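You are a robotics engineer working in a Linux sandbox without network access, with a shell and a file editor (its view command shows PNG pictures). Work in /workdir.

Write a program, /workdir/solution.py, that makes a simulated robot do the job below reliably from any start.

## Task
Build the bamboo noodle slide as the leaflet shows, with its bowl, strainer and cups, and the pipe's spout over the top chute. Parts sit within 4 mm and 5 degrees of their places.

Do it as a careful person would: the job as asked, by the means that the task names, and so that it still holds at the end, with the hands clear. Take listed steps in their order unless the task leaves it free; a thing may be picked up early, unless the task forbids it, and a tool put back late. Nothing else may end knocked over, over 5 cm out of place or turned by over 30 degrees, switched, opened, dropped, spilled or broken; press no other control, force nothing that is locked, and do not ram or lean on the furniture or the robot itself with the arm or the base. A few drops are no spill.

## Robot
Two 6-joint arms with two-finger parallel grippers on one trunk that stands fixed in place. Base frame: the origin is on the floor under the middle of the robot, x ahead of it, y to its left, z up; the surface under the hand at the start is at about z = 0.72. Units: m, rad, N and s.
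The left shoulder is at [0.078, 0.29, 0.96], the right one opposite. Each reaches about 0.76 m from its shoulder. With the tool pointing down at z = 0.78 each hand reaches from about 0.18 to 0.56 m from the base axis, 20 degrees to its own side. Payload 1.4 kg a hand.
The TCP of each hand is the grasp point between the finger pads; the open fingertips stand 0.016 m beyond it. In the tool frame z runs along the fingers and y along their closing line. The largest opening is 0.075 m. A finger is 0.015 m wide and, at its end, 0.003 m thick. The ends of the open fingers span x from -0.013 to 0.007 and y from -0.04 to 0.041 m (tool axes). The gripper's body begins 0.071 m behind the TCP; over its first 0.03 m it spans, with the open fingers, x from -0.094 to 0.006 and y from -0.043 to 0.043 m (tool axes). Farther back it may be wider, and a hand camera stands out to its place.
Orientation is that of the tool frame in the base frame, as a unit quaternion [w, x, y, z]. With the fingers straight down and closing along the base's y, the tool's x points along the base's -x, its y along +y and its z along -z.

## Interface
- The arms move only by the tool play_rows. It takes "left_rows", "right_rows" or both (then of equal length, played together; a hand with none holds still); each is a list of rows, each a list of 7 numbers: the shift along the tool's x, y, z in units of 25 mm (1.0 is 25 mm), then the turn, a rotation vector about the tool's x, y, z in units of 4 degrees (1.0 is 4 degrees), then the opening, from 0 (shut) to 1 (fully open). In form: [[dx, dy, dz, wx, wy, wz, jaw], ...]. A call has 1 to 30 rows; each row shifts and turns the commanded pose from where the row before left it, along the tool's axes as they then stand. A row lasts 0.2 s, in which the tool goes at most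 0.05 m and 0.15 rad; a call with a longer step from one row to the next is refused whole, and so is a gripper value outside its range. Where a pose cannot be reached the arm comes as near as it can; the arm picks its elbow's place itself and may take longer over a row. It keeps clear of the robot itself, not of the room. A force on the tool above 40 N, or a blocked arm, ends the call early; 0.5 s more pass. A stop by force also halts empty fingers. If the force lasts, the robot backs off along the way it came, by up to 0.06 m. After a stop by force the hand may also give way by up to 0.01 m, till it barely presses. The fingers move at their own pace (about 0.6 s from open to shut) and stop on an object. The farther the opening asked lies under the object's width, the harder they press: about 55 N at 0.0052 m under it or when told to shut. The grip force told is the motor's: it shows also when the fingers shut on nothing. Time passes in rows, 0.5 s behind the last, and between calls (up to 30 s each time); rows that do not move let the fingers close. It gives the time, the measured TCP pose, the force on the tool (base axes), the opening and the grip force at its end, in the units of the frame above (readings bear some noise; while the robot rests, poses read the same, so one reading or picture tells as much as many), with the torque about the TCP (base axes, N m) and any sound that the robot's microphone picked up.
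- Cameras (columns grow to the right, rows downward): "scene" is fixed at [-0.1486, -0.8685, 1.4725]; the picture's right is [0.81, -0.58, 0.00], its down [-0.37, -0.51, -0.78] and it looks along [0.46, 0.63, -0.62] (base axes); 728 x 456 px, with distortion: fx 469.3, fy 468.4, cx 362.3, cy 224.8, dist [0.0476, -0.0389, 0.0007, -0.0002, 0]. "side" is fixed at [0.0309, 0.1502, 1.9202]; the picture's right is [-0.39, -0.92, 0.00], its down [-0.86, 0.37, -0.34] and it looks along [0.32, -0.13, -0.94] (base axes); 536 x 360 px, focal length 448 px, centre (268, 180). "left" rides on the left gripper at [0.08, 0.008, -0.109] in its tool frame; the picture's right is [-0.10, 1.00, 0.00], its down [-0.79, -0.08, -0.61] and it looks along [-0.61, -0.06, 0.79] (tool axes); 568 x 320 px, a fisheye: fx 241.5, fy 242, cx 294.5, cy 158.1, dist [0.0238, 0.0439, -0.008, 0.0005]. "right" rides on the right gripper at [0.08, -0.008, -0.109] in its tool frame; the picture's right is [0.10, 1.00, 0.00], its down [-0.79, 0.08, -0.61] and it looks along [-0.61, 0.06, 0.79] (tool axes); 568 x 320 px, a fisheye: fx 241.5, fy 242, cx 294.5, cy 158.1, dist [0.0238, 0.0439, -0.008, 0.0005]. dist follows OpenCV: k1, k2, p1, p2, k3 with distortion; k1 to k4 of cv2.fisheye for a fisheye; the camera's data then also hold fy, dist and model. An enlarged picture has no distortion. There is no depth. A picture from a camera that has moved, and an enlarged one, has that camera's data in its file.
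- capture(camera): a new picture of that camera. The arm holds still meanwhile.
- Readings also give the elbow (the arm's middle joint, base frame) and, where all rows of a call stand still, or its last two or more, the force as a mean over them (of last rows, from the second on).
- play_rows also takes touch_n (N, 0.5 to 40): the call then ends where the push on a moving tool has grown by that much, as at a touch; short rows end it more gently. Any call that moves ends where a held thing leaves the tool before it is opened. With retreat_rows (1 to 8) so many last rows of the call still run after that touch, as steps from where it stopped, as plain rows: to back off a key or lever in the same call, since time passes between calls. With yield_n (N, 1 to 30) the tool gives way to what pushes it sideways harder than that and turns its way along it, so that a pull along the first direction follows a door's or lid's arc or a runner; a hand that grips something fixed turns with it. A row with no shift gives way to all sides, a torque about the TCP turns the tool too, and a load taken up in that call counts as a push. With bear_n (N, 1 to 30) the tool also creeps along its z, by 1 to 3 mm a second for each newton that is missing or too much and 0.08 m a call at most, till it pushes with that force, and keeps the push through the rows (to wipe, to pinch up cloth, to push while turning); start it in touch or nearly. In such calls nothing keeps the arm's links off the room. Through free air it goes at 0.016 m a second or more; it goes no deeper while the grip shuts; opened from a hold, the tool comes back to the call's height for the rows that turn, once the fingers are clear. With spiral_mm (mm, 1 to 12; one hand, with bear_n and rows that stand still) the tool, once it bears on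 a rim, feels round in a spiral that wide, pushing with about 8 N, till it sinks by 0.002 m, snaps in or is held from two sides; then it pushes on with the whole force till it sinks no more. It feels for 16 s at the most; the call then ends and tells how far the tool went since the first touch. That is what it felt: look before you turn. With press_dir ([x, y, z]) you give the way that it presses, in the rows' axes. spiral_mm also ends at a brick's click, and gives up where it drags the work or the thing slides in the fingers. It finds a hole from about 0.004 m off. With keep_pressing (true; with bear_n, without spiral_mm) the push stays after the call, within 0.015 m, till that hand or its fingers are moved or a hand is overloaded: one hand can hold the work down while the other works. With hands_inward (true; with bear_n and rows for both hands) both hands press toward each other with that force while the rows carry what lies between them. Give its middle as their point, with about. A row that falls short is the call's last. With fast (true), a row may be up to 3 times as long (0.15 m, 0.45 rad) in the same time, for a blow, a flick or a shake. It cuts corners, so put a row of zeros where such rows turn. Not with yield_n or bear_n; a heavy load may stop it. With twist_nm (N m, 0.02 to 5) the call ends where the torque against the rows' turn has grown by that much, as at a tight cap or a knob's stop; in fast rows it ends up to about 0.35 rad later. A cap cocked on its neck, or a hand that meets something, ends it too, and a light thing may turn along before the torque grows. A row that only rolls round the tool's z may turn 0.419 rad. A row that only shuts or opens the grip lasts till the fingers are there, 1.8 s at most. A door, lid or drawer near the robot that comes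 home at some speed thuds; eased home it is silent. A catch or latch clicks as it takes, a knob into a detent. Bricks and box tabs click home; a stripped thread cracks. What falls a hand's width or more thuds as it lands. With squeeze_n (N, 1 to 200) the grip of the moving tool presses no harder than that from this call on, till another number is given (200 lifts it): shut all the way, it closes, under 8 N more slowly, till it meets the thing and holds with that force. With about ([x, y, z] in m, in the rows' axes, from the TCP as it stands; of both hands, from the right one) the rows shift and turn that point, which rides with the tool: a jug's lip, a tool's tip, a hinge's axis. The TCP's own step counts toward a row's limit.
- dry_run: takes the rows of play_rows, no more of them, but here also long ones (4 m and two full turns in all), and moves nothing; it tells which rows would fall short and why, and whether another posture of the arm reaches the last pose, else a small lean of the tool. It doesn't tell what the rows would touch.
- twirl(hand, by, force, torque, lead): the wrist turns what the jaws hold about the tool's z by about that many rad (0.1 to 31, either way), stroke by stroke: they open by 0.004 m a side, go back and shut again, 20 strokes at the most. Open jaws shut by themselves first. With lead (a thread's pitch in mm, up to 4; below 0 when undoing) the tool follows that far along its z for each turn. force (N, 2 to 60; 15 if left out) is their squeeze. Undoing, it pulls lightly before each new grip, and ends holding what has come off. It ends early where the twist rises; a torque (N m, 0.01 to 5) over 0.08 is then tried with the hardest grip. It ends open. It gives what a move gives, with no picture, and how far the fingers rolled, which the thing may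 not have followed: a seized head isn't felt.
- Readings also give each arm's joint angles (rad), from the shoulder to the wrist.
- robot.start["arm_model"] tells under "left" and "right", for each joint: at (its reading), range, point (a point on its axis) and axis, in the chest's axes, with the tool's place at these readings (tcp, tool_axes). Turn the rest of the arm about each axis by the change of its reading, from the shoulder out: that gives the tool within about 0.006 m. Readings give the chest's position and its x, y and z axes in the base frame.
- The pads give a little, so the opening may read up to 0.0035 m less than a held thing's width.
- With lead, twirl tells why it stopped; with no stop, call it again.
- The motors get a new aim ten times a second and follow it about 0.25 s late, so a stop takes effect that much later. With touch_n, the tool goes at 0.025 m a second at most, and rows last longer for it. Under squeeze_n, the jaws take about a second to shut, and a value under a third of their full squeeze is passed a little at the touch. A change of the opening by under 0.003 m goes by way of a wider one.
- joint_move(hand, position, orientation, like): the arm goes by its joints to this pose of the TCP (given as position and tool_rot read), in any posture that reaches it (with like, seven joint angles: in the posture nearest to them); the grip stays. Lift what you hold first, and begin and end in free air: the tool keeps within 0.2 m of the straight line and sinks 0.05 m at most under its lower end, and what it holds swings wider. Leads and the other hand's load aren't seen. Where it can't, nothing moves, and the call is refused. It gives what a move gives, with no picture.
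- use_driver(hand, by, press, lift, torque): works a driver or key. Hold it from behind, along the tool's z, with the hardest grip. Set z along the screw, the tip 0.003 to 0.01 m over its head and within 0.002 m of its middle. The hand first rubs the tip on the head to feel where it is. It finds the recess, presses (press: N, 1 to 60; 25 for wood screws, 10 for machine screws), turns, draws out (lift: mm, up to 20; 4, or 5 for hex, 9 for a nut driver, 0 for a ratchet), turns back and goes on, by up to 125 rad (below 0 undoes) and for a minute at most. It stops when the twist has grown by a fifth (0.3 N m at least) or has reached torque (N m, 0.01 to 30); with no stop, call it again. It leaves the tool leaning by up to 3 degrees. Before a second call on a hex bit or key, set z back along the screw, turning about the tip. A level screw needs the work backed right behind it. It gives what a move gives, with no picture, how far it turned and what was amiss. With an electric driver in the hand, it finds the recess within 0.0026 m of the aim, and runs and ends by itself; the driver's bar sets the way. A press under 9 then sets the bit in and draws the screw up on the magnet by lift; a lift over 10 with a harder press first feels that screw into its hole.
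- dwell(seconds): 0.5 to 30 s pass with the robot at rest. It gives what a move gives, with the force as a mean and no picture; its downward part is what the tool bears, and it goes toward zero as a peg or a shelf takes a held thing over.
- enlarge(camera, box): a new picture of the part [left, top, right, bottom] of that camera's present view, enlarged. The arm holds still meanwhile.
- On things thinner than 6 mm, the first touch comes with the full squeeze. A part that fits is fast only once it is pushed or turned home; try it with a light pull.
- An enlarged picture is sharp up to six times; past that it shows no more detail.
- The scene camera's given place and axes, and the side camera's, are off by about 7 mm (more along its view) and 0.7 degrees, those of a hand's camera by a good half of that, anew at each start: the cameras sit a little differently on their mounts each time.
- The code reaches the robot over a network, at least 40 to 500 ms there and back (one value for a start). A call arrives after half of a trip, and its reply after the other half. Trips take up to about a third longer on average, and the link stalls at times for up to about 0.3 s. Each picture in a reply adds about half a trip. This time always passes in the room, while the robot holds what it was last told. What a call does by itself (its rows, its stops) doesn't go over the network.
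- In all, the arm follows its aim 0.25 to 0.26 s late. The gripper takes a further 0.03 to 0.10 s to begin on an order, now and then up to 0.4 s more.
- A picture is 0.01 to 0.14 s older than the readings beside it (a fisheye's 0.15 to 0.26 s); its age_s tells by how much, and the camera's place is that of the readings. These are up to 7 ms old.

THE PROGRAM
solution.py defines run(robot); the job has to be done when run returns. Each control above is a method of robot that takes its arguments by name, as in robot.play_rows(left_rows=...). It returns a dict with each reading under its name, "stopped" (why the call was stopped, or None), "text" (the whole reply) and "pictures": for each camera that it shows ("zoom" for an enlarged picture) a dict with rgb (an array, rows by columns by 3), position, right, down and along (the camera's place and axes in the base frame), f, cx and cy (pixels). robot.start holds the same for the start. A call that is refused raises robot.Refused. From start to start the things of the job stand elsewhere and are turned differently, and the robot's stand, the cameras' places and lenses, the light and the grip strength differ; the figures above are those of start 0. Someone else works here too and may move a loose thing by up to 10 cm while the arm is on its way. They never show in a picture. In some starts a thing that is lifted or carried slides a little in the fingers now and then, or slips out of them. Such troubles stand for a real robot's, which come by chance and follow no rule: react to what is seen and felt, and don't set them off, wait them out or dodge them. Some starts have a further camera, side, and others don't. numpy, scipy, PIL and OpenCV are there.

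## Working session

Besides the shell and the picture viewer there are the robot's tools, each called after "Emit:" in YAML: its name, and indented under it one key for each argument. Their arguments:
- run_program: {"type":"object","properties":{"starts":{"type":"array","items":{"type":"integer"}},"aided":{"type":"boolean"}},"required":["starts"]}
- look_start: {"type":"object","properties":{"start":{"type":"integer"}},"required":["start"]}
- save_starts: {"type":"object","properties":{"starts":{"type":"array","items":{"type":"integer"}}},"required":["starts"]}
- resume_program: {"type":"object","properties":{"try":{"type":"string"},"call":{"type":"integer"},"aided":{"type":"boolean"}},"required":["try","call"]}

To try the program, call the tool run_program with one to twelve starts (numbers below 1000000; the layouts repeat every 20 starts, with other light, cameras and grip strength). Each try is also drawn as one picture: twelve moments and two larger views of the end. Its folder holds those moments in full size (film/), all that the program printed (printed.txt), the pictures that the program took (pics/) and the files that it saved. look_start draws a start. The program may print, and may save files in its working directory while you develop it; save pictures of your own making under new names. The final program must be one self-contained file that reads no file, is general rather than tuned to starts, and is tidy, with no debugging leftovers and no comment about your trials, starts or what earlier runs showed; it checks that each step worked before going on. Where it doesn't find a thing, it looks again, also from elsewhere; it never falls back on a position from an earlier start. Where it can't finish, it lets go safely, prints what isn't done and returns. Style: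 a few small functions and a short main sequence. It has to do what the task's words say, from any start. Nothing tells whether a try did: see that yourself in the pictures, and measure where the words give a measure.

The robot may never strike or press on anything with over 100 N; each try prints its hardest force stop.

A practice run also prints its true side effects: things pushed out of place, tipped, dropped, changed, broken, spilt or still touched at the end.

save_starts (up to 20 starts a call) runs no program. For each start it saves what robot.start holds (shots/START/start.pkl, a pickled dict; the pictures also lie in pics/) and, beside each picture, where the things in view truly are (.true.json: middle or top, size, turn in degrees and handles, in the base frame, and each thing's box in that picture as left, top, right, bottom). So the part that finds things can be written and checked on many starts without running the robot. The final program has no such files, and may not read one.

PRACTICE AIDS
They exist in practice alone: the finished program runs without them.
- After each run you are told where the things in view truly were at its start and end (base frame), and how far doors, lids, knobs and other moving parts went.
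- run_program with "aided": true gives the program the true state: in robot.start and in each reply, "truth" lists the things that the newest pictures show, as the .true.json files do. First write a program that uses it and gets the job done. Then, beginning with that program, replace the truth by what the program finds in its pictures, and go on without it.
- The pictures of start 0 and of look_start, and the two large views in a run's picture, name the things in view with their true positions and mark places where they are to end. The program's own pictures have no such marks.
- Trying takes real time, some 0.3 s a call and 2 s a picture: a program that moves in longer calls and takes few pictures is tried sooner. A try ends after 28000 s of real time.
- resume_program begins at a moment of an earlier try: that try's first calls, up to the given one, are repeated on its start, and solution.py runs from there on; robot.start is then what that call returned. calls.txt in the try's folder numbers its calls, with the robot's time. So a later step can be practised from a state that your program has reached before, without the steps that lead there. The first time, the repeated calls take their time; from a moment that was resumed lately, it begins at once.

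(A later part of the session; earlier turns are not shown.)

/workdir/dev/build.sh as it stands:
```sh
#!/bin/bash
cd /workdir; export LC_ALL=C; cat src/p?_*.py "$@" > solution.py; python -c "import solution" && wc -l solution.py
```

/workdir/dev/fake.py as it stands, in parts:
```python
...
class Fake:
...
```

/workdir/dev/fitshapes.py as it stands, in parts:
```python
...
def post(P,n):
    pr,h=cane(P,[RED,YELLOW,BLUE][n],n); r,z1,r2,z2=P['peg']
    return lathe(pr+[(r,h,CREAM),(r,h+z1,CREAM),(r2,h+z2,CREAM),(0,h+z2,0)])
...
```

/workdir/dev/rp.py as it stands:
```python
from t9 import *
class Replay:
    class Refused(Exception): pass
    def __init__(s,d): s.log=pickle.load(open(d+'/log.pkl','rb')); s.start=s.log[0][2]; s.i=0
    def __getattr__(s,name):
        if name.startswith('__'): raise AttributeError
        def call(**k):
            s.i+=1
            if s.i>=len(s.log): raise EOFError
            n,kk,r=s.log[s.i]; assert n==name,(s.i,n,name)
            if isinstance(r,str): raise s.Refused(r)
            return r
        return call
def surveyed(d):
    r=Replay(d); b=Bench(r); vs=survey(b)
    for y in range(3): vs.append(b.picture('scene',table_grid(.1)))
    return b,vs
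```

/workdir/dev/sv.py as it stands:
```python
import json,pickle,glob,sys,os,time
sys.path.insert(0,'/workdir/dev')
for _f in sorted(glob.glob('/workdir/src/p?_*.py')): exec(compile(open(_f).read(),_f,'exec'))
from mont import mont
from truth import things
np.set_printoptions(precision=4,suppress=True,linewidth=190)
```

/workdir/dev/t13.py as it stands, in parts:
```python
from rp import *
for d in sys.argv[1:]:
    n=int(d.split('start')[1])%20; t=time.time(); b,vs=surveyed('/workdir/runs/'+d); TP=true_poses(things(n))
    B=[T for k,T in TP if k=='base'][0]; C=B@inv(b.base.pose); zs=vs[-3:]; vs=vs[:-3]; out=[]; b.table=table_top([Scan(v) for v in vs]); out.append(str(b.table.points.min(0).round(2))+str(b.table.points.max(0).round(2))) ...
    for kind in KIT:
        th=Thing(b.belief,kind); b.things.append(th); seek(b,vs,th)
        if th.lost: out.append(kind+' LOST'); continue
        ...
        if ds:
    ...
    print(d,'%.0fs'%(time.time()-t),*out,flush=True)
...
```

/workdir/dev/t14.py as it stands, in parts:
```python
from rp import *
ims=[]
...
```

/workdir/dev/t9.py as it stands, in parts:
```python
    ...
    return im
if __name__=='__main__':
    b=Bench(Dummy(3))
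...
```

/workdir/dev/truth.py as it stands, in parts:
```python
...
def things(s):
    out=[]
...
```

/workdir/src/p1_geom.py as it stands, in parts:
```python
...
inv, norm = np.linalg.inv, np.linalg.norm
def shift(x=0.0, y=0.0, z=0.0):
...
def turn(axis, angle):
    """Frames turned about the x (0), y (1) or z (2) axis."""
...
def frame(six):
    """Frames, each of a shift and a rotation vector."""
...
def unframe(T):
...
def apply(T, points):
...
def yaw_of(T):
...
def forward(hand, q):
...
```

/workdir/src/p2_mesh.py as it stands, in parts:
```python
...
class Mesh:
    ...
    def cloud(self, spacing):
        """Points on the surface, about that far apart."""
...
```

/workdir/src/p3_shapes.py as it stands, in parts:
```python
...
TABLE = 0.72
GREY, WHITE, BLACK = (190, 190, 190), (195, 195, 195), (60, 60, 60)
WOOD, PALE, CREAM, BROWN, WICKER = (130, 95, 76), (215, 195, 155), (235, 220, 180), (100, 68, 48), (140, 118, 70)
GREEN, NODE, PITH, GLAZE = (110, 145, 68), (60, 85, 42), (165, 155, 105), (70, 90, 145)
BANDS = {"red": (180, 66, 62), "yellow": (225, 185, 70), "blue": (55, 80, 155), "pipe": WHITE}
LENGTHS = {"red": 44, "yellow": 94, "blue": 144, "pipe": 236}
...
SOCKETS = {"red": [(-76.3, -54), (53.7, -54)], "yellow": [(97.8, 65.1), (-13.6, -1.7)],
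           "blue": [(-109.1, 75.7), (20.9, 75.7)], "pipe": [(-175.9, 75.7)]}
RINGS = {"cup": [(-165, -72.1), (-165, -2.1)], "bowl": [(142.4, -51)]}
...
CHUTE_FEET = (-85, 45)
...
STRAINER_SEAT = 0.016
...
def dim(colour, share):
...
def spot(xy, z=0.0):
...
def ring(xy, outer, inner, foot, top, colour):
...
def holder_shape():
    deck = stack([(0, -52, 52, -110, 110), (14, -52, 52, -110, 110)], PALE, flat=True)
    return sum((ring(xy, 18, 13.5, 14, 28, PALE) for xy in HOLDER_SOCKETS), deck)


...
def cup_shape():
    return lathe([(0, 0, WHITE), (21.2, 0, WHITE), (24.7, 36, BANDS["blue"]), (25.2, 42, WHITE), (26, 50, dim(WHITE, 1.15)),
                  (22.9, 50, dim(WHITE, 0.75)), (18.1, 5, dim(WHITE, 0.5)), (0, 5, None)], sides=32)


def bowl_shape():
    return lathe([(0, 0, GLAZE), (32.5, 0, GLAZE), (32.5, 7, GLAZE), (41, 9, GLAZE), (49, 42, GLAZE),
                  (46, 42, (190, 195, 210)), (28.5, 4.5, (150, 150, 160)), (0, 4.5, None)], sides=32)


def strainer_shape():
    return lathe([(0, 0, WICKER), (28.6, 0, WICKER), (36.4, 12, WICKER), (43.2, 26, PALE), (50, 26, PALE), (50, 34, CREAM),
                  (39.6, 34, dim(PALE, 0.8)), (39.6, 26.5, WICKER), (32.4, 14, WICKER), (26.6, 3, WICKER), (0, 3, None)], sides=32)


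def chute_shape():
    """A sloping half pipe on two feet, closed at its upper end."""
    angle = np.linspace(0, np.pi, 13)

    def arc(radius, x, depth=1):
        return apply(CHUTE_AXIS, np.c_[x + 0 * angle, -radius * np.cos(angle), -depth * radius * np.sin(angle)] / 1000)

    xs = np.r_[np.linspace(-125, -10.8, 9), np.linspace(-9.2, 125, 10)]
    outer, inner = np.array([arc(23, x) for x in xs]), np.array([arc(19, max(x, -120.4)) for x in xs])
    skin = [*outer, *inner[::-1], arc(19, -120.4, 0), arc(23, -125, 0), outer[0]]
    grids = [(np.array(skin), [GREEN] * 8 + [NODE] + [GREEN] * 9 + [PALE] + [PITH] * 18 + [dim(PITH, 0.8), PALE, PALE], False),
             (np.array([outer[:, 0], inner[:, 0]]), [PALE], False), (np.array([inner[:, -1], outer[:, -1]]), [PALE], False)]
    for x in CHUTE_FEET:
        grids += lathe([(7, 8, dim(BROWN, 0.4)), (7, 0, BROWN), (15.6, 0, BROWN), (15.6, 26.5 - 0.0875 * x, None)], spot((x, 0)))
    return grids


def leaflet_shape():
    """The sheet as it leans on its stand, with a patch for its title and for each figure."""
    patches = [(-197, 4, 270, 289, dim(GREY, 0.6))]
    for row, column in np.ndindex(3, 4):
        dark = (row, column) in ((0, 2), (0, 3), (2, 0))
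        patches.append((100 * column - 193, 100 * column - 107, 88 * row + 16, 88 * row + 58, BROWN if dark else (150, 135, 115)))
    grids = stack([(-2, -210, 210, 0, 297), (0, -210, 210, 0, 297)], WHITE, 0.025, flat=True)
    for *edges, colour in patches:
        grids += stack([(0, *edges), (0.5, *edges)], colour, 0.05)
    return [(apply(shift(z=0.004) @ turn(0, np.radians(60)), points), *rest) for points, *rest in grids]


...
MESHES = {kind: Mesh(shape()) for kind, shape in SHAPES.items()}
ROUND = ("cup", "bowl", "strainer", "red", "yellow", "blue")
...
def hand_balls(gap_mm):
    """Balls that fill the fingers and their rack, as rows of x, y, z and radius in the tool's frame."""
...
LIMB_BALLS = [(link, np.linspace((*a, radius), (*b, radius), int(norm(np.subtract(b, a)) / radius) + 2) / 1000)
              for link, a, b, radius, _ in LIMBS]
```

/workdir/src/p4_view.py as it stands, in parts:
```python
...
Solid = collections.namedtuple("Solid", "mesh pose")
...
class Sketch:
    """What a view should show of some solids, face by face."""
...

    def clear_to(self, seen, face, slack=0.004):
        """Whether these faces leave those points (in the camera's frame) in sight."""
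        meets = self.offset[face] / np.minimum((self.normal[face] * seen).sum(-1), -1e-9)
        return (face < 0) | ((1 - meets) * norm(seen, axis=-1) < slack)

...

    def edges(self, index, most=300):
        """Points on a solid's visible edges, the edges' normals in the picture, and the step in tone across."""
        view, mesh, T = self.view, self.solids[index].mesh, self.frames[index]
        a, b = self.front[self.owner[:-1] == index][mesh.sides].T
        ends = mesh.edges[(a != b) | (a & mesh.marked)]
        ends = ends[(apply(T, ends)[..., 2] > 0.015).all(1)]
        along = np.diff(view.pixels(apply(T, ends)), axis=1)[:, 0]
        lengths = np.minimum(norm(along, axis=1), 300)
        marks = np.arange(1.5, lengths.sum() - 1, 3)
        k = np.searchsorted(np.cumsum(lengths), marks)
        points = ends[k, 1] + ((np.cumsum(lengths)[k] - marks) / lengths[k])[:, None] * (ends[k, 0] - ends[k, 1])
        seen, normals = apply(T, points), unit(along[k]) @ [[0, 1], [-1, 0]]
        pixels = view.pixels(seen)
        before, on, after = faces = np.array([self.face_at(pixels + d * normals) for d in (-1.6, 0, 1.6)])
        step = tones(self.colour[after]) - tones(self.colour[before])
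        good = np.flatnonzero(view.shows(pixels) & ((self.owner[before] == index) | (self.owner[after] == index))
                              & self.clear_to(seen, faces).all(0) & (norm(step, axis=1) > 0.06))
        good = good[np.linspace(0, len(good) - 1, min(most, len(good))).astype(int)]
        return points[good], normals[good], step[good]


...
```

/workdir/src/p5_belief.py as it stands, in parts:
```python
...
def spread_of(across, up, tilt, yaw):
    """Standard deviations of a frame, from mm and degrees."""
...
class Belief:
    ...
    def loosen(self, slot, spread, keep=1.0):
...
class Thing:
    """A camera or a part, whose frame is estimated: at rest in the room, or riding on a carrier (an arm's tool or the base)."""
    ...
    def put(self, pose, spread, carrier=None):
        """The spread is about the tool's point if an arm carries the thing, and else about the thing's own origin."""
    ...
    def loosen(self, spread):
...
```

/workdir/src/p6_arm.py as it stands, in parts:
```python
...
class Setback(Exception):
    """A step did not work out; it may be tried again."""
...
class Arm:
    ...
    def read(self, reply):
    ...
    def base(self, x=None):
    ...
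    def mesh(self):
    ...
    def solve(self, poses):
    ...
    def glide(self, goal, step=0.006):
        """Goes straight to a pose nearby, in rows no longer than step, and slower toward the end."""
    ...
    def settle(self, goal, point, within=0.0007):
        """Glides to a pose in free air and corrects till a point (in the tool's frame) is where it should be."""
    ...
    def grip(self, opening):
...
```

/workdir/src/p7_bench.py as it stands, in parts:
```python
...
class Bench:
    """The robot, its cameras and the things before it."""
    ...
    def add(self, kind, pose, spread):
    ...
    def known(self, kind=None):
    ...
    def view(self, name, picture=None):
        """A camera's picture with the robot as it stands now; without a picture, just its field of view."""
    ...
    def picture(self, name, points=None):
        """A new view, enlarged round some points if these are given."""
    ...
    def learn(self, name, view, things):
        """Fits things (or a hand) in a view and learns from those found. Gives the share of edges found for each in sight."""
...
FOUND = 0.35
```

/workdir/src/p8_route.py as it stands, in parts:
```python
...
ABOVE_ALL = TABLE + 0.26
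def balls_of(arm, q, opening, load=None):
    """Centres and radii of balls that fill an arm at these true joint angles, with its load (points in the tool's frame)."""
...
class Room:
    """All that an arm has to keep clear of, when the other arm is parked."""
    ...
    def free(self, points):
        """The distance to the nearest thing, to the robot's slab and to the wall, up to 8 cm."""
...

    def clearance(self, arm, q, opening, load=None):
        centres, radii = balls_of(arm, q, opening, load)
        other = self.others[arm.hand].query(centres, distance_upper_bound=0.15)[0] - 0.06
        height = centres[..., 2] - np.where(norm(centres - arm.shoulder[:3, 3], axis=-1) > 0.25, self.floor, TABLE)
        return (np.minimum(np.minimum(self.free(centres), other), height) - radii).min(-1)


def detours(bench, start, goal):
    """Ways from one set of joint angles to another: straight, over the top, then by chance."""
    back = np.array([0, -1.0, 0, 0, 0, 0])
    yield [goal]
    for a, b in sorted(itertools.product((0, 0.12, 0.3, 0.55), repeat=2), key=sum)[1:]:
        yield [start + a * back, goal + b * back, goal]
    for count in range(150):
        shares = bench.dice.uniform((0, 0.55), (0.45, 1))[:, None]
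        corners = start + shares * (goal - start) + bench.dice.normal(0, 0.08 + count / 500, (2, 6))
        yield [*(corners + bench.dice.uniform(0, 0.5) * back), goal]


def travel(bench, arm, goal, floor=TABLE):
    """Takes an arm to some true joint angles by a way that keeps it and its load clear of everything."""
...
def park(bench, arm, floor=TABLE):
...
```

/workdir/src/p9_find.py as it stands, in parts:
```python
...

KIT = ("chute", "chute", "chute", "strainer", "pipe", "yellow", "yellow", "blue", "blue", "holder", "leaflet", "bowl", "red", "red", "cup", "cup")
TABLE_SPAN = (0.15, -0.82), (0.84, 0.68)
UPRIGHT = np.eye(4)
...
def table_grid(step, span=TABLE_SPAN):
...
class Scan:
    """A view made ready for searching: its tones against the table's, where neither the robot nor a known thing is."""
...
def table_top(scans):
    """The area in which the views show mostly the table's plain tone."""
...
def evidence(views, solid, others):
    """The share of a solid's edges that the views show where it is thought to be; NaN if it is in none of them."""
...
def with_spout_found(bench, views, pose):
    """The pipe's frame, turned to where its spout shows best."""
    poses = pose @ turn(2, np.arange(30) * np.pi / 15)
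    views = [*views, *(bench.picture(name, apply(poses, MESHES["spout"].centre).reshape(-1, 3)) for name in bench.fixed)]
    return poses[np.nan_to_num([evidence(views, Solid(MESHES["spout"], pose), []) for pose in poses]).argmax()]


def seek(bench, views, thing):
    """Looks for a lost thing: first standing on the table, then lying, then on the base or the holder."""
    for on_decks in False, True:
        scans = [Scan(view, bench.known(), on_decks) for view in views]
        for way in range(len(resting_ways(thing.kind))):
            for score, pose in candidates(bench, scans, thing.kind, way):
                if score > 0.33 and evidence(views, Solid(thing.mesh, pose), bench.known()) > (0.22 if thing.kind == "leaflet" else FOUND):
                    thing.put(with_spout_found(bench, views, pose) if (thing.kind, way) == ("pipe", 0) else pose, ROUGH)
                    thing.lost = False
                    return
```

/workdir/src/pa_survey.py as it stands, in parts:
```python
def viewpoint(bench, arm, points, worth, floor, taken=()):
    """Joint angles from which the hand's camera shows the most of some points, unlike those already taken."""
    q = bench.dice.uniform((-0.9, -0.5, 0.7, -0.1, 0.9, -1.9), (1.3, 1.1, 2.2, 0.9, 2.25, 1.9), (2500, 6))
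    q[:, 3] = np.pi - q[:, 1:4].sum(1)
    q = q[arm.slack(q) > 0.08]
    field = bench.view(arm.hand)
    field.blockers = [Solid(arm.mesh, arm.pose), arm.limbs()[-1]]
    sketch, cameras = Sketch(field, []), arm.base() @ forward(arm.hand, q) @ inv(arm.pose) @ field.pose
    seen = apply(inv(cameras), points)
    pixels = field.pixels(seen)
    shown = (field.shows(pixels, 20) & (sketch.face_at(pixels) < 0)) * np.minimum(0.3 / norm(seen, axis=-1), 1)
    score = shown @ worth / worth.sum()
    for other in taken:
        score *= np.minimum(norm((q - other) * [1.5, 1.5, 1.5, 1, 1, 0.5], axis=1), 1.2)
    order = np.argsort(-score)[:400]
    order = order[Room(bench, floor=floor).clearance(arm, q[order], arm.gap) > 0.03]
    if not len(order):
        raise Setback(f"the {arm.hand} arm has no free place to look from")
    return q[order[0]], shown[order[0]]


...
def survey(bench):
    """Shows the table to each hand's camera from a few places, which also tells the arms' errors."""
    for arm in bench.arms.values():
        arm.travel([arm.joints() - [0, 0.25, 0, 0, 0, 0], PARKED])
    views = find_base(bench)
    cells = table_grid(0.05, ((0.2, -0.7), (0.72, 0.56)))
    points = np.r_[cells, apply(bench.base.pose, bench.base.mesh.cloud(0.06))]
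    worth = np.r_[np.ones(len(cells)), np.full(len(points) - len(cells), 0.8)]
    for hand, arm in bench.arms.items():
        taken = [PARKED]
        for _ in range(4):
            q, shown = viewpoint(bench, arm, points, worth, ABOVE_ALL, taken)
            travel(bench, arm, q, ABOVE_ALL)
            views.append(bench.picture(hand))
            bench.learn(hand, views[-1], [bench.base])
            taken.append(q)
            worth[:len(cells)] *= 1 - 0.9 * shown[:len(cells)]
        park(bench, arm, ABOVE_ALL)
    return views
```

View /workdir/v/m.png

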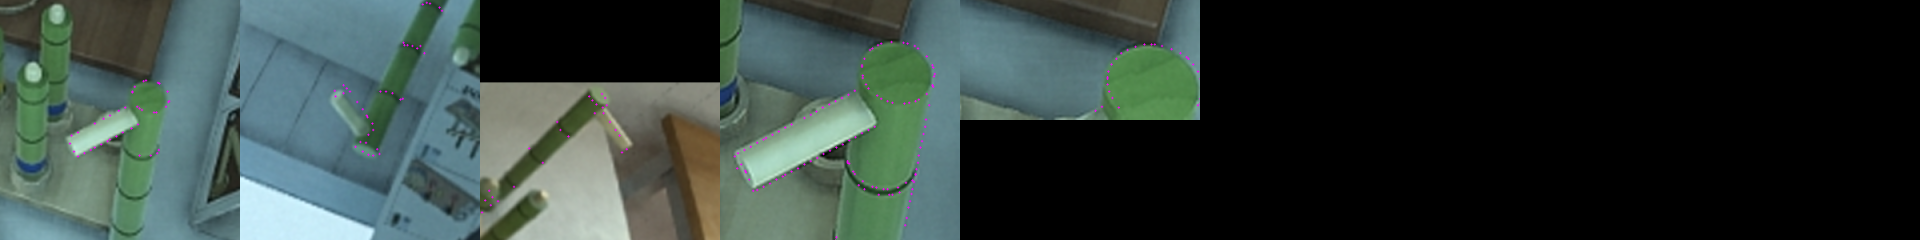

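```bash
cd /workdir/src; python - <<'E'
s=open('p3_shapes.py').read()
s=s.replace('''WOOD, PALE, CREAM, BROWN, WICKER = (130, 95, 76), (215, 195, 155), (235, 220, 180), (100, 68, 48), (140, 118, 70)
GREEN, NODE, PITH, GLAZE = (110, 145, 68), (60, 85, 42), (165, 155, 105), (70, 90, 145)
BANDS = {"red": (180, 66, 62), "yellow": (225, 185, 70), "blue": (55, 80, 155), "pipe": WHITE}''',
'''WOOD, PALE, CREAM, BROWN, WICKER = (135, 98, 80), (205, 183, 150), (265, 245, 205), (115, 83, 66), (110, 92, 62)
GREEN, NODE, PITH, GLAZE = (122, 145, 82), (65, 88, 48), (190, 177, 136), (76, 90, 122)
BANDS = {"red": (162, 64, 58), "yellow": (200, 160, 57), "blue": (57, 75, 138), "pipe": (185, 182, 180)}''')
s=s.replace('''(0, -52, 52, -110, 110), (14, -52, 52, -110, 110)], PALE, flat=True)
    return sum((ring(xy, 18, 13.5, 14, 28, PALE) for''','''(0, -52, 52, -110, 110), (14, -52, 52, -110, 110)], dim(PALE, 0.8), flat=True)
    return sum((ring(xy, 18, 13.5, 14, 28, dim(PALE, 0.9)) for''')
s=s.replace("(26, 50, dim(WHITE, 1.15)),\n                  (22.9, 50, dim(WHITE, 0.75)), (18.1, 5, dim(WHITE, 0.5))","(26, 50, dim(WHITE, 1.1)),\n                  (22.9, 50, dim(WHITE, 0.67)), (18.1, 5, dim(WHITE, 0.4))")
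s=s.replace("(46, 42, (190, 195, 210)), (28.5, 4.5, (150, 150, 160))","(46, 42, (155, 166, 176)), (28.5, 4.5, (140, 148, 156))")
s=s.replace("[GREEN] * 8 + [NODE] + [GREEN] * 9 + [PALE] + [PITH] * 18 + [dim(PITH, 0.8), PALE, PALE]","[GREEN] * 8 + [NODE] + [GREEN] * 9 + [rim] + [PITH] * 18 + [dim(PITH, 0.9), rim, rim]")
s=s.replace("inner[:, 0]]), [PALE], False), (np.array([inner[:, -1], outer[:, -1]]), [PALE], False)","inner[:, 0]]), [rim], False), (np.array([inner[:, -1], outer[:, -1]]), [rim], False)")
s=s.replace("    angle = np.linspace(0, np.pi, 13)\n","    angle, rim = np.linspace(0, np.pi, 13), dim(CREAM, 0.92)\n")
s=s.replace("(43.2, 26, PALE), (50, 26, PALE), (50, 34, CREAM),","(43.2, 26, PALE), (50, 26, PALE), (50, 34, dim(CREAM, 0.92)),")
s=s.replace("270, 289, dim(GREY, 0.6))]","270, 289, dim(GREY, 0.9))]").replace("BROWN if dark else (150, 135, 115)","(130, 112, 95) if dark else (195, 183, 170)").replace("(0, -210, 210, 0, 297)], WHITE, 0.025","(0, -210, 210, 0, 297)], dim(WHITE, 1.35), 0.025")
open('p3_shapes.py','w').write(s)
s=open('p4_view.py').read()
a=s.index("    def clear_to"); b=s.index("    def edges")
s=s[:a]+'''    def clear_to(self, seen, face):
        """Whether these faces leave those points (in the camera's frame) in sight."""
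        behind = self.offset[face] - (self.normal[face] * seen).sum(-1)
        return (face < 0) | (behind < 0.0015 + 2.2 * norm(seen, axis=-1) / self.view.focal[0])

'''+s[b:]
open('p4_view.py','w').write(s)
E
cd ../dev; python t14.py 009_start0 009_start4; export OMP_NUM_THREADS=1 OPENBLAS_NUM_THREADS=1; python t13.py 009_start0 > /tmp/a.txt & python t13.py 009_start4; wait; cat /tmp/a.txt
```

```text
0  1  1  1  2  1  1  2  3  1  0  0  3  6  5  2  1  0  .  .  .  .  .  0  0
1  0  0  0  0  0  0  0  .  0  .  .  .  .  .  .  .  .  .  .  0  0  0  0  0
2  0  0  0  2  2  1  0  0  0  0  3  4  4  4  .  .  .  .  .  0  0  0  0  0
4  .  .  .  .  .  0  0  0  .  .  .  .  .  .  .  .  .  .  .  .  .  0  .  .
5  1  4  0  0  0  0  0  1  .  .  .  .  .  .  .  .  .  .  .  0  .  0  0  1
6  2  1  0  0  3  3  4  3  .  .  .  .  .  .  1  4  4  3  1  0  0  2  0  1
12  .  0  1  1  1  1  2  2  1  0  0  2  5  4  1  0  .  .  .  .  .  .  .  .
0  0  0  0  0  1  1  1  0  0  0  1  1  2  0  0  2  3  1  0  0  0  1  1  0
1  .  .  0  1  0  0  0  0  2  1  1  2  5  2  0  0  0  0  0  0  1  .  .  .
2  .  1  1  0  1  2  1  0  0  3  1  3  5  6  2  2  1  0  .  .  .  .  .  .
5  .  .  .  0  0  0  2  1  0  0  0  0  5  5  .  .  .  .  .  .  .  .  .  .
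7  0  .  0  .  .  .  .  .  1  .  2  4  .  .  .  .  .  .  .  .  .  .  .  0
11  0  0  0  0  1  0  0  2  0  3  5  4  6  5  5  .  .  .  .  .  .  .  .  .
12  0  1  0  4  2  1  1  1  0  0  0  0  1  0  0  3  1  0  0  0  0  0  0  0
13  0  0  0  4  1  0  0  0  0  1  .  .  .  .  .  .  .  .  .  .  .  .  0  0
009_start4 56s [ 0.15 -0.76][0.83 0.66] chu 0.81(1,0°) chu 0.70(0,0°) chu 0.69(0,0°) str 0.70(1) pip 0.66(1,4°) yel 0.53(1) yel 0.54(1) blu 0.64(2) blu 0.63(1) hol 0.55(1,0°) lea 0.42(0.170,-0.113,-89) bow 0.68(2) red 0.61(0) red 0.69(0) cup 0.51(0) cup 0.50(0)
009_start0 52s [ 0.15 -0.82][0.83 0.66] chu 0.76(2,0°) chu 0.70(4,-1°) chu 0.72(3,0°) str 0.66(2) pip 0.81(1,0°) yel 0.55(2) yel 0.55(0) blu 0.62(2) blu 0.61(0) hol 0.60(0,0°) lea 0.41(0.152,-0.051,-93) bow 0.60(2) red 0.63(1) red 0.59(1) cup 0.50(1) cup 0.50(2)
```

```bash
cd /workdir/src; python - <<'E'
s=open('p9_find.py').read()
s=s.replace('"strainer", "pipe", "yellow", "yellow", "blue", "blue", "holder", "leaflet", "bowl"','"strainer", "yellow", "yellow", "blue", "blue", "holder", "leaflet", "pipe", "bowl"')
s=s.replace('evidence(views, Solid(MESHES["spout"], pose), [])','evidence(views, Solid(MESHES["spout"], pose), bench.known())')
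s=s.replace('(0.22 if thing.kind == "leaflet" else FOUND)','(0.28 if thing.kind == "leaflet" else FOUND)')
open('p9_find.py','w').write(s)

s=open('p8_route.py').read()
a=s.index('    def clearance'); b=s.index('def detours')
s=s[:a]+'''    def gaps(self, arm, centres, radii):
        """The room round each ball of an arm."""
        other = self.others[arm.hand].query(centres, distance_upper_bound=0.15)[0] - 0.06
        height = centres[..., 2] - np.where(norm(centres - arm.shoulder[:3, 3], axis=-1) > 0.25, self.floor, TABLE)
        return np.minimum(np.minimum(self.free(centres), other), height) - radii

    def clearance(self, arm, q, opening, load=None):
        return self.gaps(arm, *balls_of(arm, q, opening, load)).min(-1)

    def comfort(self, arm, q, opening):
        """The least share that any part of the arm has of the room it should have: the more, the farther from the fingertips."""
        centres, radii = balls_of(arm, q, opening)
        tool = (arm.base() @ forward(arm.hand, q))[..., None, :3, 3]
        return (self.gaps(arm, centres, radii) / np.minimum(0.004 + 0.12 * norm(centres - tool, axis=-1), 0.03)).min(-1)


'''+s[b:]
open('p8_route.py','w').write(s)

s=open('pa_survey.py').read()
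s=s.replace("def viewpoint(","# ---------------------------------------------------------------- taking stock\n\ndef viewpoint(")
s=s.replace("""        park(bench, arm, ABOVE_ALL)
    return views
""","""        park(bench, arm, ABOVE_ALL)
    return views


def take_stock(bench):
    views = survey(bench)
    bench.table = table_top([Scan(view) for view in views])
    for kind in KIT:
        bench.things.append(Thing(bench.belief, kind))
        seek(bench, views, bench.things[-1])
    bench.safe = Delaunay([thing.pose[:2, 3] for thing in bench.known()])
""")
open('pa_survey.py','w').write(s)
E
cat > pb_plan.py <<'E'
# ---------------------------------------------------------------- choosing a hand and a grasp

WIDTHS = {"cup": 0.052, "bowl": 0.005, "strainer": 0.010, "chute": 0.046, **dict.fromkeys(LENGTHS, 0.024)}
OPENINGS = {kind: max(width + 0.015, 0.024) for kind, width in WIDTHS.items()}
BACK_OFF, LIFT = 0.065, 0.045
SPINS = turn(2, np.arange(24) * np.pi / 12)
Move = collections.namedtuple("Move", "cost arm thing grasp goal")


def pinches(points, depths, tilts, rolls=(0,), yaws=(0, 180)):
    """Tool frames that have a point (mm) that deep between the pads; with no tilt or roll, from above and closing along y."""
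    return [(shift(*np.divide(point, 1000)) @ turn(0, np.radians(roll)) @ turn(2, np.radians(yaw)) @ turn(0, np.pi)
             @ turn(1, np.radians(tilt)) @ shift(0.002 - depth / 5000, 0, -depth / 1000),
             (tilt / 110) ** 2 + max(depth - 4, 0) / 12)
            for point, depth, tilt, roll, yaw in itertools.product(points, depths, tilts, rolls, yaws)]


def grasp_ideas(kind):
    """Tool frames in a part's frame, each with a cost for how awkward it is."""
    tilts = (-60, -45, -30, -15, 0, 15, 30)
    if kind == "cup":
        return pinches([(0, 0, 47)], [-3], tilts, yaws=[0])
    if kind == "bowl":
        return pinches([(0, 45.3, 35)], [3], tilts, [-18])
    if kind == "strainer":
        return pinches([(0, 44.8, 30)], [8, 10.5], tilts, [-4])
    if kind == "chute":
        return [(T, cost + (roll / 24) ** 2 + ((x + 20) / 70) ** 2) for x in (-100, -60, -20, 20, 60) for roll in (-30, -15, 0, 15, 30)
                for T, cost in pinches([(x, 0, 46.5 - 0.0875 * x)], [1 - abs(roll) / 7], tilts, [roll])]
    heights = [LENGTHS[kind] - down for down in (7, 22, 50, 85) if LENGTHS[kind] - down > 35]
    return pinches([(0, 0, z) for z in heights], [2, 10] if kind != "pipe" else [2], (-90, -75, *tilts, 45),
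                   yaws=range(0, 360, 20) if kind == "pipe" else [0])


@functools.cache
def grasps_of(kind):
    """Those ideas in which the open hand is clear of the part itself."""
    frames, costs = map(np.array, zip(*grasp_ideas(kind)))
    balls = np.concatenate([hand_balls(round(OPENINGS[kind] * 1000)), *(balls for link, balls in LIMB_BALLS if link == 5)])
    gaps = cKDTree(MESHES[kind].cloud(0.002)).query(apply(frames, balls[:, :3]))[0] - balls[:, 3]
    clear = (gaps > 0.003 + 0.04 * norm(balls[:, :3], axis=1)).all(1)
    return frames[clear], costs[clear]


def rate(room, arm, kind, poses, grasps):
    """For each pose of a part and each grasp: the cost of coming in, holding and lifting, and the tool's frame."""
    tools = poses[:, None, None] @ (SPINS if kind in ROUND else SPINS[:1])[:, None] @ grasps
    q = arm.solve(np.array([tools, tools @ shift(z=-0.4 * BACK_OFF), tools @ shift(z=-BACK_OFF), shift(z=LIFT) @ tools]))
    slack, costs = arm.slack(q).min(0), np.full(tools.shape[:3], np.inf)
    reached = slack > 0.03
    comfort = np.minimum(room.comfort(arm, q[:, reached], OPENINGS[kind]).min(0), room.comfort(arm, q[0, reached], WIDTHS[kind]))
    costs[reached] = np.where(comfort > 0.25, np.clip(comfort, 0.25, 2) ** -2 + (0.12 / np.minimum(slack[reached], 0.4)) ** 2, np.inf)
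    return costs.min(1), np.take_along_axis(tools, costs.argmin(1)[:, None, :, None, None], 1)[:, 0]


def free_spots(bench, room, kind):
    """Upright poses on open parts of the table."""
    cells = table_grid(0.04)
    inside = np.all([bench.safe.find_simplex(cells[:, :2] + (dx, 0)) >= 0 for dx in (-0.015, 0.015)], 0)
    poses = (shift(*cells[inside].T)[:, None] @ SPINS[::24 if kind in ROUND else 2]).reshape(-1, 4, 4)
    poses = poses[room.free(apply(poses, MESHES[kind].cloud(0.02))).min(1) > 0.035]
    return bench.dice.permutation(poses)[:40 if kind in ROUND else 400]


def best_move(bench, thing, goal):
    """The easiest way to take a thing to its goal; where no hand can do that well, to a spot from which one can."""
    room, (grasps, costs) = Room(bench, [thing]), grasps_of(thing.kind)
    ends = {arm: rate(room, arm, thing.kind, np.array([thing.pose, goal]), grasps) for arm in bench.arms.values()}
    moves = [Move((rated.sum(0) + costs)[k], arm, thing, inv(thing.pose) @ tools[0, k], None)
             for arm, (rated, tools) in ends.items() for k in [(rated.sum(0) + costs).argmin()]]
    if min(move.cost for move in moves) > 6:
        spots, legs = free_spots(bench, room, thing.kind), ([], [])
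        for (arm, (rated, tools)), end in itertools.product(ends.items(), (0, 1)):
            few = np.argsort((rated[end] + costs) * bench.dice.uniform(1, 1.5, len(costs)))[:12]
            totals = rate(room, arm, thing.kind, spots, grasps[few])[0] + (rated[end] + costs)[few]
            legs[end].append((totals.min(1), arm, tools[0, few[totals.argmin(1)]]))
        onward = np.min([totals for totals, _, _ in legs[1]], 0)
        moves += [Move(totals[k] + onward[k] + 2, arm, thing, inv(thing.pose) @ tools[k], spots[k])
                  for totals, arm, tools in legs[0] if len(spots) for k in [(totals + onward).argmin()]]
    return min(moves, key=lambda move: move.cost)


E
cat > pc_hand.py <<'E'
# ---------------------------------------------------------------- picking and placing

# How far a part sinks into its seat from where it may first touch it.
DEPTHS = {"cup": 0.005, "bowl": 0.005, "strainer": 0.008, "chute": 0.0115, **dict.fromkeys(LENGTHS, 0.016)}
IN_HAND = np.r_[0.002, 0.0015, 0.002, np.radians([2, 3, 2])]
NUDGE = spread_of(1, 0, 0, 0.25)


class Seat:
    """Where a part belongs: at an offset from the base or from another part, or on the pegs of two posts."""

    def __init__(self, bench, kind, offset=UPRIGHT, on=()):
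        self.bench, self.kind, self.offset, self.on, self.thing = bench, kind, offset, on, None

    @property
    def supports(self):
        return [self.bench.base, *(seat.thing for seat in self.on)]

    @property
    def pose(self):
        if len(self.on) < 2:
            return self.supports[-1].pose @ self.offset
        a, b = (apply(post.pose, [0, 0, LENGTHS[post.kind] / 1000]) for post in self.supports[1:])
        return shift(*(a + b) / 2) @ turn(2, np.arctan2(*(b - a)[1::-1])) @ shift(-np.mean(CHUTE_FEET) / 1000)


def leaflet_steps(bench):
    """The seats, in the leaflet's order."""
    seats = [Seat(bench, kind, spot(xy, 19)) for kind in ("cup", "bowl") for xy in RINGS[kind]]
    seats.append(Seat(bench, "strainer", shift(z=STRAINER_SEAT), seats[-1:]))
    for kind in "red", "yellow", "blue":
        posts = [Seat(bench, kind, spot(xy, 19)) for xy in SOCKETS[kind]]
        seats += [*posts, Seat(bench, "chute", on=posts)]
    return [*seats, Seat(bench, "pipe", spot(SOCKETS["pipe"][0], 19))]


def look(bench, arm, things, enlarged=False):
    """Learns from the hand's camera and, if asked, from enlarged pictures of the others. Gives each thing's best share."""
    best = bench.learn(arm.hand, bench.picture(arm.hand), things)
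    points = np.concatenate([apply(things[-1].pose @ shift(dx, dy, dz), things[-1].mesh.cloud(0.02))
                             for dx, dy, dz in itertools.product((-0.04, 0.04), (-0.04, 0.04), (-0.04, 0.01))])
    for name in bench.cameras if enlarged else ():
        field = bench.view(name)
        if name != arm.hand and len(Sketch(field, [things[-1], *(t for t in bench.known() if t is not things[-1])]).edges(0)[0]) > 12:
            for thing, share in bench.learn(name, bench.picture(name, points), things).items():
                best[thing] = max(share, best.get(thing, 0))
    return best


def pick(bench, arm, thing, grasp):
    arm.grip(OPENINGS[thing.kind])
    travel(bench, arm, arm.solve(thing.pose @ grasp @ shift(z=-BACK_OFF)))
    for distance in 0.03, 0:
        if look(bench, arm, [thing]).get(thing, 0) < FOUND:
            thing.lost = True
            raise Setback(f"the {thing.kind} is not where it was")
        arm.settle(thing.pose @ grasp @ shift(z=-distance), np.zeros(3), 0.001)
    arm.grip(0)
    if abs(arm.gap - WIDTHS[thing.kind]) > 0.006:
        raise Setback(f"the {thing.kind} was not caught")
    thing.put(thing.pose, IN_HAND, arm)
    arm.held = thing
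    arm.glide(shift(z=0.02) @ arm.pose, 0.004)
    arm.glide(shift(z=LIFT - 0.02) @ arm.pose, 0.01)
    if look(bench, arm, [thing]).get(thing, 0) < FOUND:
        raise Setback(f"the {thing.kind} is not in the hand")


def misfit(thing, goal):
    """A thing's shift and turn from a goal; a round thing's turn about its own axis does not count."""
    off = inv(goal) @ thing.pose
    return unframe(off @ turn(2, -yaw_of(off)) if thing.kind in ROUND else off)


def place(bench, arm, seat):
    thing, depth = arm.held, DEPTHS[arm.held.kind] if seat.supports else 0
    costs, tools = rate(Room(bench), arm, thing.kind, seat.pose[None], (inv(thing.pose) @ arm.pose)[None])
    if np.isinf(costs[0, 0]):
        raise Setback(f"the {thing.kind} sits badly in the hand")

    def tool_at(height):
        grasp = inv(thing.pose) @ arm.pose
        spin = turn(2, yaw_of(inv(seat.pose) @ tools[0, 0] @ inv(grasp)) if thing.kind in ROUND else 0)
        return shift(z=height) @ seat.pose @ spin @ grasp

    def foot():
        return (inv(arm.pose) @ thing.pose)[:3, 3]

    travel(bench, arm, arm.solve(tool_at(LIFT)))
    bench.base.loosen(NUDGE)
    thing.loosen(IN_HAND)
    look(bench, arm, [*seat.supports, thing])
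    for _ in range(3):
        arm.settle(tool_at(depth + 0.007), foot())
        look(bench, arm, [*seat.supports, thing], enlarged=True)
        note("hover", thing, misfit(thing, seat.pose))
        if norm(misfit(thing, seat.pose)[:2]) < 0.002:
            break
    arm.settle(tool_at(depth + 0.004), foot())
    note("settled", thing, misfit(thing, seat.pose), arm.force)
    arm.glide(tool_at(depth - 0.005), 0.002)
    note("entered", thing, misfit(thing, seat.pose), arm.force)
    arm.glide(tool_at(-0.002), 0.003)
    note("down", thing, misfit(thing, seat.pose), arm.force)
    thing.loosen(IN_HAND / 2)
    look(bench, arm, [*seat.supports, thing], enlarged=True)
    note("seen down", thing, misfit(thing, seat.pose))
    arm.grip(OPENINGS[thing.kind])
    off = misfit(thing, seat.pose)
    thing.put(seat.pose @ turn(2, yaw_of(inv(seat.pose) @ thing.pose)), spread_of(1.5, 1.5, 1, 1.5), bench.base if seat.supports else None)
    arm.held = None
    arm.glide(arm.pose @ shift(z=-0.025), 0.005)
    arm.glide(arm.pose @ shift(z=0.025 - BACK_OFF), 0.012)
    look(bench, arm, [*seat.supports, thing], enlarged=True)
    note("released", thing, misfit(thing, seat.pose))


class Spot:
    """A place on the table where a part is set down to be taken anew."""

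    def __init__(self, pose):
        self.pose, self.supports = pose, []


def fill(bench, seats, seat):
    while seat.thing is None:
        taken = [other.thing for other in seats]
        move = min((best_move(bench, thing, seat.pose) for thing in bench.known(seat.kind) if thing not in taken), key=lambda move: move.cost)
        note("move", move.thing, move.arm.hand, move.cost, unframe(move.grasp), move.goal is None)
        if np.isinf(move.cost):
            raise Setback(f"no hand can take the {seat.kind} to its place")
        for arm in bench.arms.values():
            if arm is not move.arm:
                park(bench, arm)
        pick(bench, move.arm, move.thing, move.grasp)
        place(bench, move.arm, seat if move.goal is None else Spot(move.goal))
        if move.goal is None:
            seat.thing = move.thing


E
cd ../dev; cat > t16.py <<'E'
from fake import *
def note(*a): pass
import builtins
def setup(n):
    r=Fake(n); b=Bench(r)
    for k,T in r.parts: b.add(k,T,np.zeros(6))
    b.base=b.known('base')[0]; b.safe=Delaunay([t.pose[:2,3] for t in b.known()]); return b
if __name__=='__main__':
  print({k:len(grasps_of(k)[0]) for k in WIDTHS})
  for n in map(int,sys.argv[1:]):
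    b=setup(n); seats=leaflet_steps(b); out=[]; t=time.time()
    for s in seats:
        for _ in range(3):
            m=min((best_move(b,th,s.pose) for th in b.known(s.kind) if th not in [o.thing for o in seats]),key=lambda m:m.cost)
            G=m.grasp; out.append('%s:%s%.1f%s'%(s.kind[:3],m.arm.hand[0],m.cost,'' if m.goal is None else '>'))
            if m.goal is None or np.isinf(m.cost): break
            m.thing.put(m.goal,np.zeros(6))
        m.thing.put(s.pose,np.zeros(6)); s.thing=m.thing
    print(n,'%.0fs'%(time.time()-t),*out,flush=True)
E
export OMP_NUM_THREADS=1 OPENBLAS_NUM_THREADS=1; timeout 550 python t16.py 0 1 2 3 4 > /tmp/a.txt & timeout 550 python t16.py 10 11 12 13 14 15; wait; cat /tmp/a.txt
```

```text
{'cup': 7, 'bowl': 10, 'strainer': 20, 'chute': 262, 'red': 20, 'yellow': 56, 'blue': 65, 'pipe': 243}
10 54s cup:l1.4 cup:l1.4 bow:r1.4 str:l14.4 red:r1.9 red:l3.1 chu:l1.5 yel:r1.6 yel:r1.6 chu:l2.1 blu:r3.0 blu:r2.0 chu:l6.4> chu:r2.8 pip:r5.2> pip:l1.8
11 53s cup:l1.4 cup:l1.5 bow:r1.4 str:r14.8 red:l1.9 red:r3.0 chu:l1.6 yel:r1.6 yel:r3.8 chu:l3.1 blu:r2.7 blu:r2.4 chu:l4.8 pip:r2.1
12 66s cup:l1.4 cup:l1.4 bow:r1.4 str:r14.8 red:l1.7 red:r1.8 chu:l1.5 yel:r1.6 yel:r1.7 chu:l2.1 blu:r3.5 blu:r2.6 chu:l7.1> chu:l3.2 pip:r6.1> pip:l2.1
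13 125s cup:l1.4 cup:r1.5 bow:r1.4 str:r15.1 red:r1.8 red:r1.8 chu:r1.5 yel:r1.6 yel:r6.0> yel:r1.4 chu:l3.8 blu:r1.6 blu:r1.5 chu:l3.5 pip:r1.7
14 42s cup:l1.4 cup:l1.5 bow:r1.4 str:r14.8 red:r1.9 red:linf chu:l1.7 yel:r1.6 yel:r1.7 chu:l3.4 blu:r2.6 blu:r1.9 chu:l8.3> chu:l4.5 pip:r5.6> pip:l1.8
15 37s cup:r1.5 cup:r1.4 bow:r1.5 str:r14.4 red:r2.0 red:r2.7 chu:l4.4 yel:r1.6 yel:r1.6 chu:l1.6 blu:r1.6 blu:r1.6 chu:l2.0 pip:r1.7
{'cup': 7, 'bowl': 10, 'strainer': 20, 'chute': 262, 'red': 20, 'yellow': 56, 'blue': 65, 'pipe': 243}
0 70s cup:r1.7 cup:l2.4 bow:r1.4 str:r16.8 red:r1.8 red:r1.8 chu:l1.7 yel:r1.4 yel:r1.8 chu:r2.0 blu:r1.5 blu:r1.4 chu:l5.9> chu:l2.5 pip:r5.1> pip:l1.6
1 71s cup:l1.4 cup:r1.6 bow:r1.4 str:r14.9 red:r2.0 red:r5.0 chu:l1.5 yel:r1.6 yel:r1.7 chu:l2.2 blu:r1.8 blu:r1.5 chu:l3.8 pip:r5.4> pip:l1.8
2 61s cup:l1.4 cup:l1.5 bow:r1.4 str:r16.2 red:r1.8 red:r1.8 chu:l1.8 yel:r1.6 yel:r1.7 chu:r1.7 blu:r1.5 blu:r1.5 chu:l5.9> chu:r2.4 pip:r6.2> pip:l2.0
3 69s cup:l1.4 cup:l1.5 bow:r1.4 str:r14.8 red:r1.9 red:r1.9 chu:l2.0 yel:r1.6 yel:r2.1 chu:l5.5> chu:r2.0 blu:r5.3> blu:l1.7 blu:r2.8 chu:linf pip:r6.0> pip:l2.3
4 71s cup:l1.4 cup:l1.5 bow:r1.4 str:l14.4 red:r1.9 red:r4.8 chu:l1.6 yel:r1.6 yel:r1.8 chu:l2.0 blu:r5.1> blu:l1.6 blu:r9.0 chu:l4.1 pip:r12.2> pip:l8.3
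```

```bash
cd /workdir; ls src
cd dev; cat > m_full.py <<'E'
def main(robot):
    bench = Bench(robot)
    take_stock(bench)
    seats = leaflet_steps(bench)
    for seat in seats:
        fill(bench, seats, seat)
    for arm in bench.arms.values():
        park(bench, arm)
E
cat > rec.py <<'E'


import pickle, time, traceback
class Recorder:
    def __init__(self, robot): self.robot, self.start, self.Refused, self.log = robot, robot.start, robot.Refused, [('start', {}, robot.start)]
    def __getattr__(self, name):
        def call(**k):
            try: r = getattr(self.robot, name)(**k)
            except self.Refused as e: self.log.append((name, k, str(e))); raise
            self.log.append((name, k, r)); return r
        return call
NOTES, REC = [], []
def _show(a):
    if isinstance(a, Thing): return a.kind
    if isinstance(a, np.ndarray) and a.shape == (6,): return '[%.1f %.1f %.1f | %.1f %.1f %.1f]' % (*(a[:3] * 1e3), *np.degrees(a[3:]))
    if isinstance(a, np.ndarray): return str(a.round(3 if abs(a).max() < 1 else 1))
    return '%.3g' % a if isinstance(a, (float, np.floating)) else str(a)
def note(*a):
    log = REC[0].log if REC else []
    NOTES.append('%d %.0fs ' % (len(log) - 1, next((r['time'] for _, _, r in log[::-1] if isinstance(r, dict) and 'time' in r), 0)) + ' '.join(map(_show, a)))
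_learn = Bench.learn
def _traced(self, name, view, things):
    shares = _learn(self, name, view, things)
    note('   see', name, *('%s %.2f' % (getattr(t, 'kind', 'hand'), v) for t, v in shares.items()))
    return shares
Bench.learn = _traced
def run(robot):
    rec = Recorder(robot); REC[:] = [rec]; NOTES.clear()
    try: main(rec)
    except Exception: note(traceback.format_exc()); print(traceback.format_exc()[-400:])
    finally: pickle.dump(rec.log, open('log.pkl', 'wb')); open('notes.txt', 'w').write('\n'.join(NOTES) + '\n')
E
cat > t17.py <<'E'
from fake import *
for f in ('m_full.py','rec.py'):
    if os.path.exists(f): exec(compile(open(f).read(),f,'exec'),sys.modules['sv'].__dict__)
import sv
for n in map(int,sys.argv[1:]):
    os.makedirs(f'/tmp/f{n}',exist_ok=True); os.chdir(f'/tmp/f{n}')
    r=Fake(n); t=time.time(); sv.run(r); os.remove('log.pkl'); B=inv(dict(r.parts)['base'])
    print(n,'sim %.0f calls %d pics %d wall %.0f'%(r.time,r.calls,r.pics,time.time()-t),[e for e in r.events if e[0]=='TOUCH'],flush=True)
E
export OMP_NUM_THREADS=1 OPENBLAS_NUM_THREADS=1; timeout 560 python t17.py 1; grep -v see /tmp/f1/notes.txt | head -60
```

```text
p1_geom.py
p2_mesh.py
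p3_shapes.py
p4_view.py
p5_belief.py
p6_arm.py
p7_bench.py
p8_route.py
p9_find.py
pa_survey.py
pb_plan.py
pc_hand.py
           ^^^^^^^^^^^^^^^^^^^^^^^^
  File "/workdir/src/pc_hand.py", line 136, in fill
    place(bench, move.arm, seat if move.goal is None else Spot(move.goal))
    ~~~~~^^^^^^^^^^^^^^^^^^^^^^^^^^^^^^^^^^^^^^^^^^^^^^^^^^^^^^^^^^^^^^^^^
  File "/workdir/src/pc_hand.py", line 79, in place
    raise Setback(f"the {thing.kind} sits badly in the hand")
sv.Setback: the strainer sits badly in the hand

1 sim 206 calls 82 pics 60 wall 70 []
28 62s move cup left 1.43 [1.8 1.8 44.0 | 166.3 68.9 0.0] True
47 89s hover cup [0.2 0.2 13.6 | 0.2 0.0 0.0]
50 93s settled cup [0.5 -0.3 8.2 | -0.0 -0.0 0.0] [0 0 0]
51 95s entered cup [0.2 -0.3 -0.2 | -0.1 -0.2 -0.0] [0 0 0]
52 96s down cup [-2.7 1.3 -2.2 | -0.0 0.0 0.0] [0 0 0]
60 102s released cup [-1.2 1.4 -1.8 | -0.0 -0.0 -0.0]
60 102s move cup right 1.57 [0.0 -0.8 43.1 | -110.4 110.4 29.6] True
81 136s hover cup [0.8 -0.1 11.9 | 0.1 -0.4 0.0]
82 138s settled cup [0.2 0.4 9.3 | 0.1 0.0 0.0] [0 0 0]
83 140s entered cup [1.5 1.3 -0.2 | 0.0 -0.0 -0.0] [0 0 0]
84 141s down cup [-0.1 -0.6 -2.5 | -0.1 -0.0 -0.0] [0 0 0]
92 147s released cup [-0.1 -0.2 -2.3 | 0.0 0.0 -0.0]
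92 147s move bowl right 1.43 [-21.9 40.7 37.9 | 156.9 42.1 6.7] True
113 178s hover bowl [-0.2 -1.0 12.4 | -0.1 0.2 0.0]
115 182s settled bowl [0.5 0.4 8.7 | 0.1 -0.1 -0.0] [0 0 0]
116 184s entered bowl [0.0 0.2 0.1 | 0.0 -0.0 -0.0] [0 0 0]
117 185s down bowl [-0.1 0.0 -2.0 | 0.0 -0.1 0.0] [0 0 0]
128 191s released bowl [0.2 -0.3 -2.6 | -0.0 -0.0 -0.0]
128 191s move strainer right 14.9 [41.9 18.8 37.5 | 84.6 113.6 -39.6] True
138 206s Traceback (most recent call last):
  File "rec.py", line 29, in run
  File "m_full.py", line 6, in main
    np.set_printoptions(precision=4,suppress=True,linewidth=190)
            ^^^^^^^^^^^^^^^^^^^^^^^^
  File "/workdir/src/pc_hand.py", line 136, in fill
    place(bench, move.arm, seat if move.goal is None else Spot(move.goal))
    ~~~~~^^^^^^^^^^^^^^^^^^^^^^^^^^^^^^^^^^^^^^^^^^^^^^^^^^^^^^^^^^^^^^^^^
  File "/workdir/src/pc_hand.py", line 79, in place
    raise Setback(f"the {thing.kind} sits badly in the hand")
sv.Setback: the strainer sits badly in the hand
```

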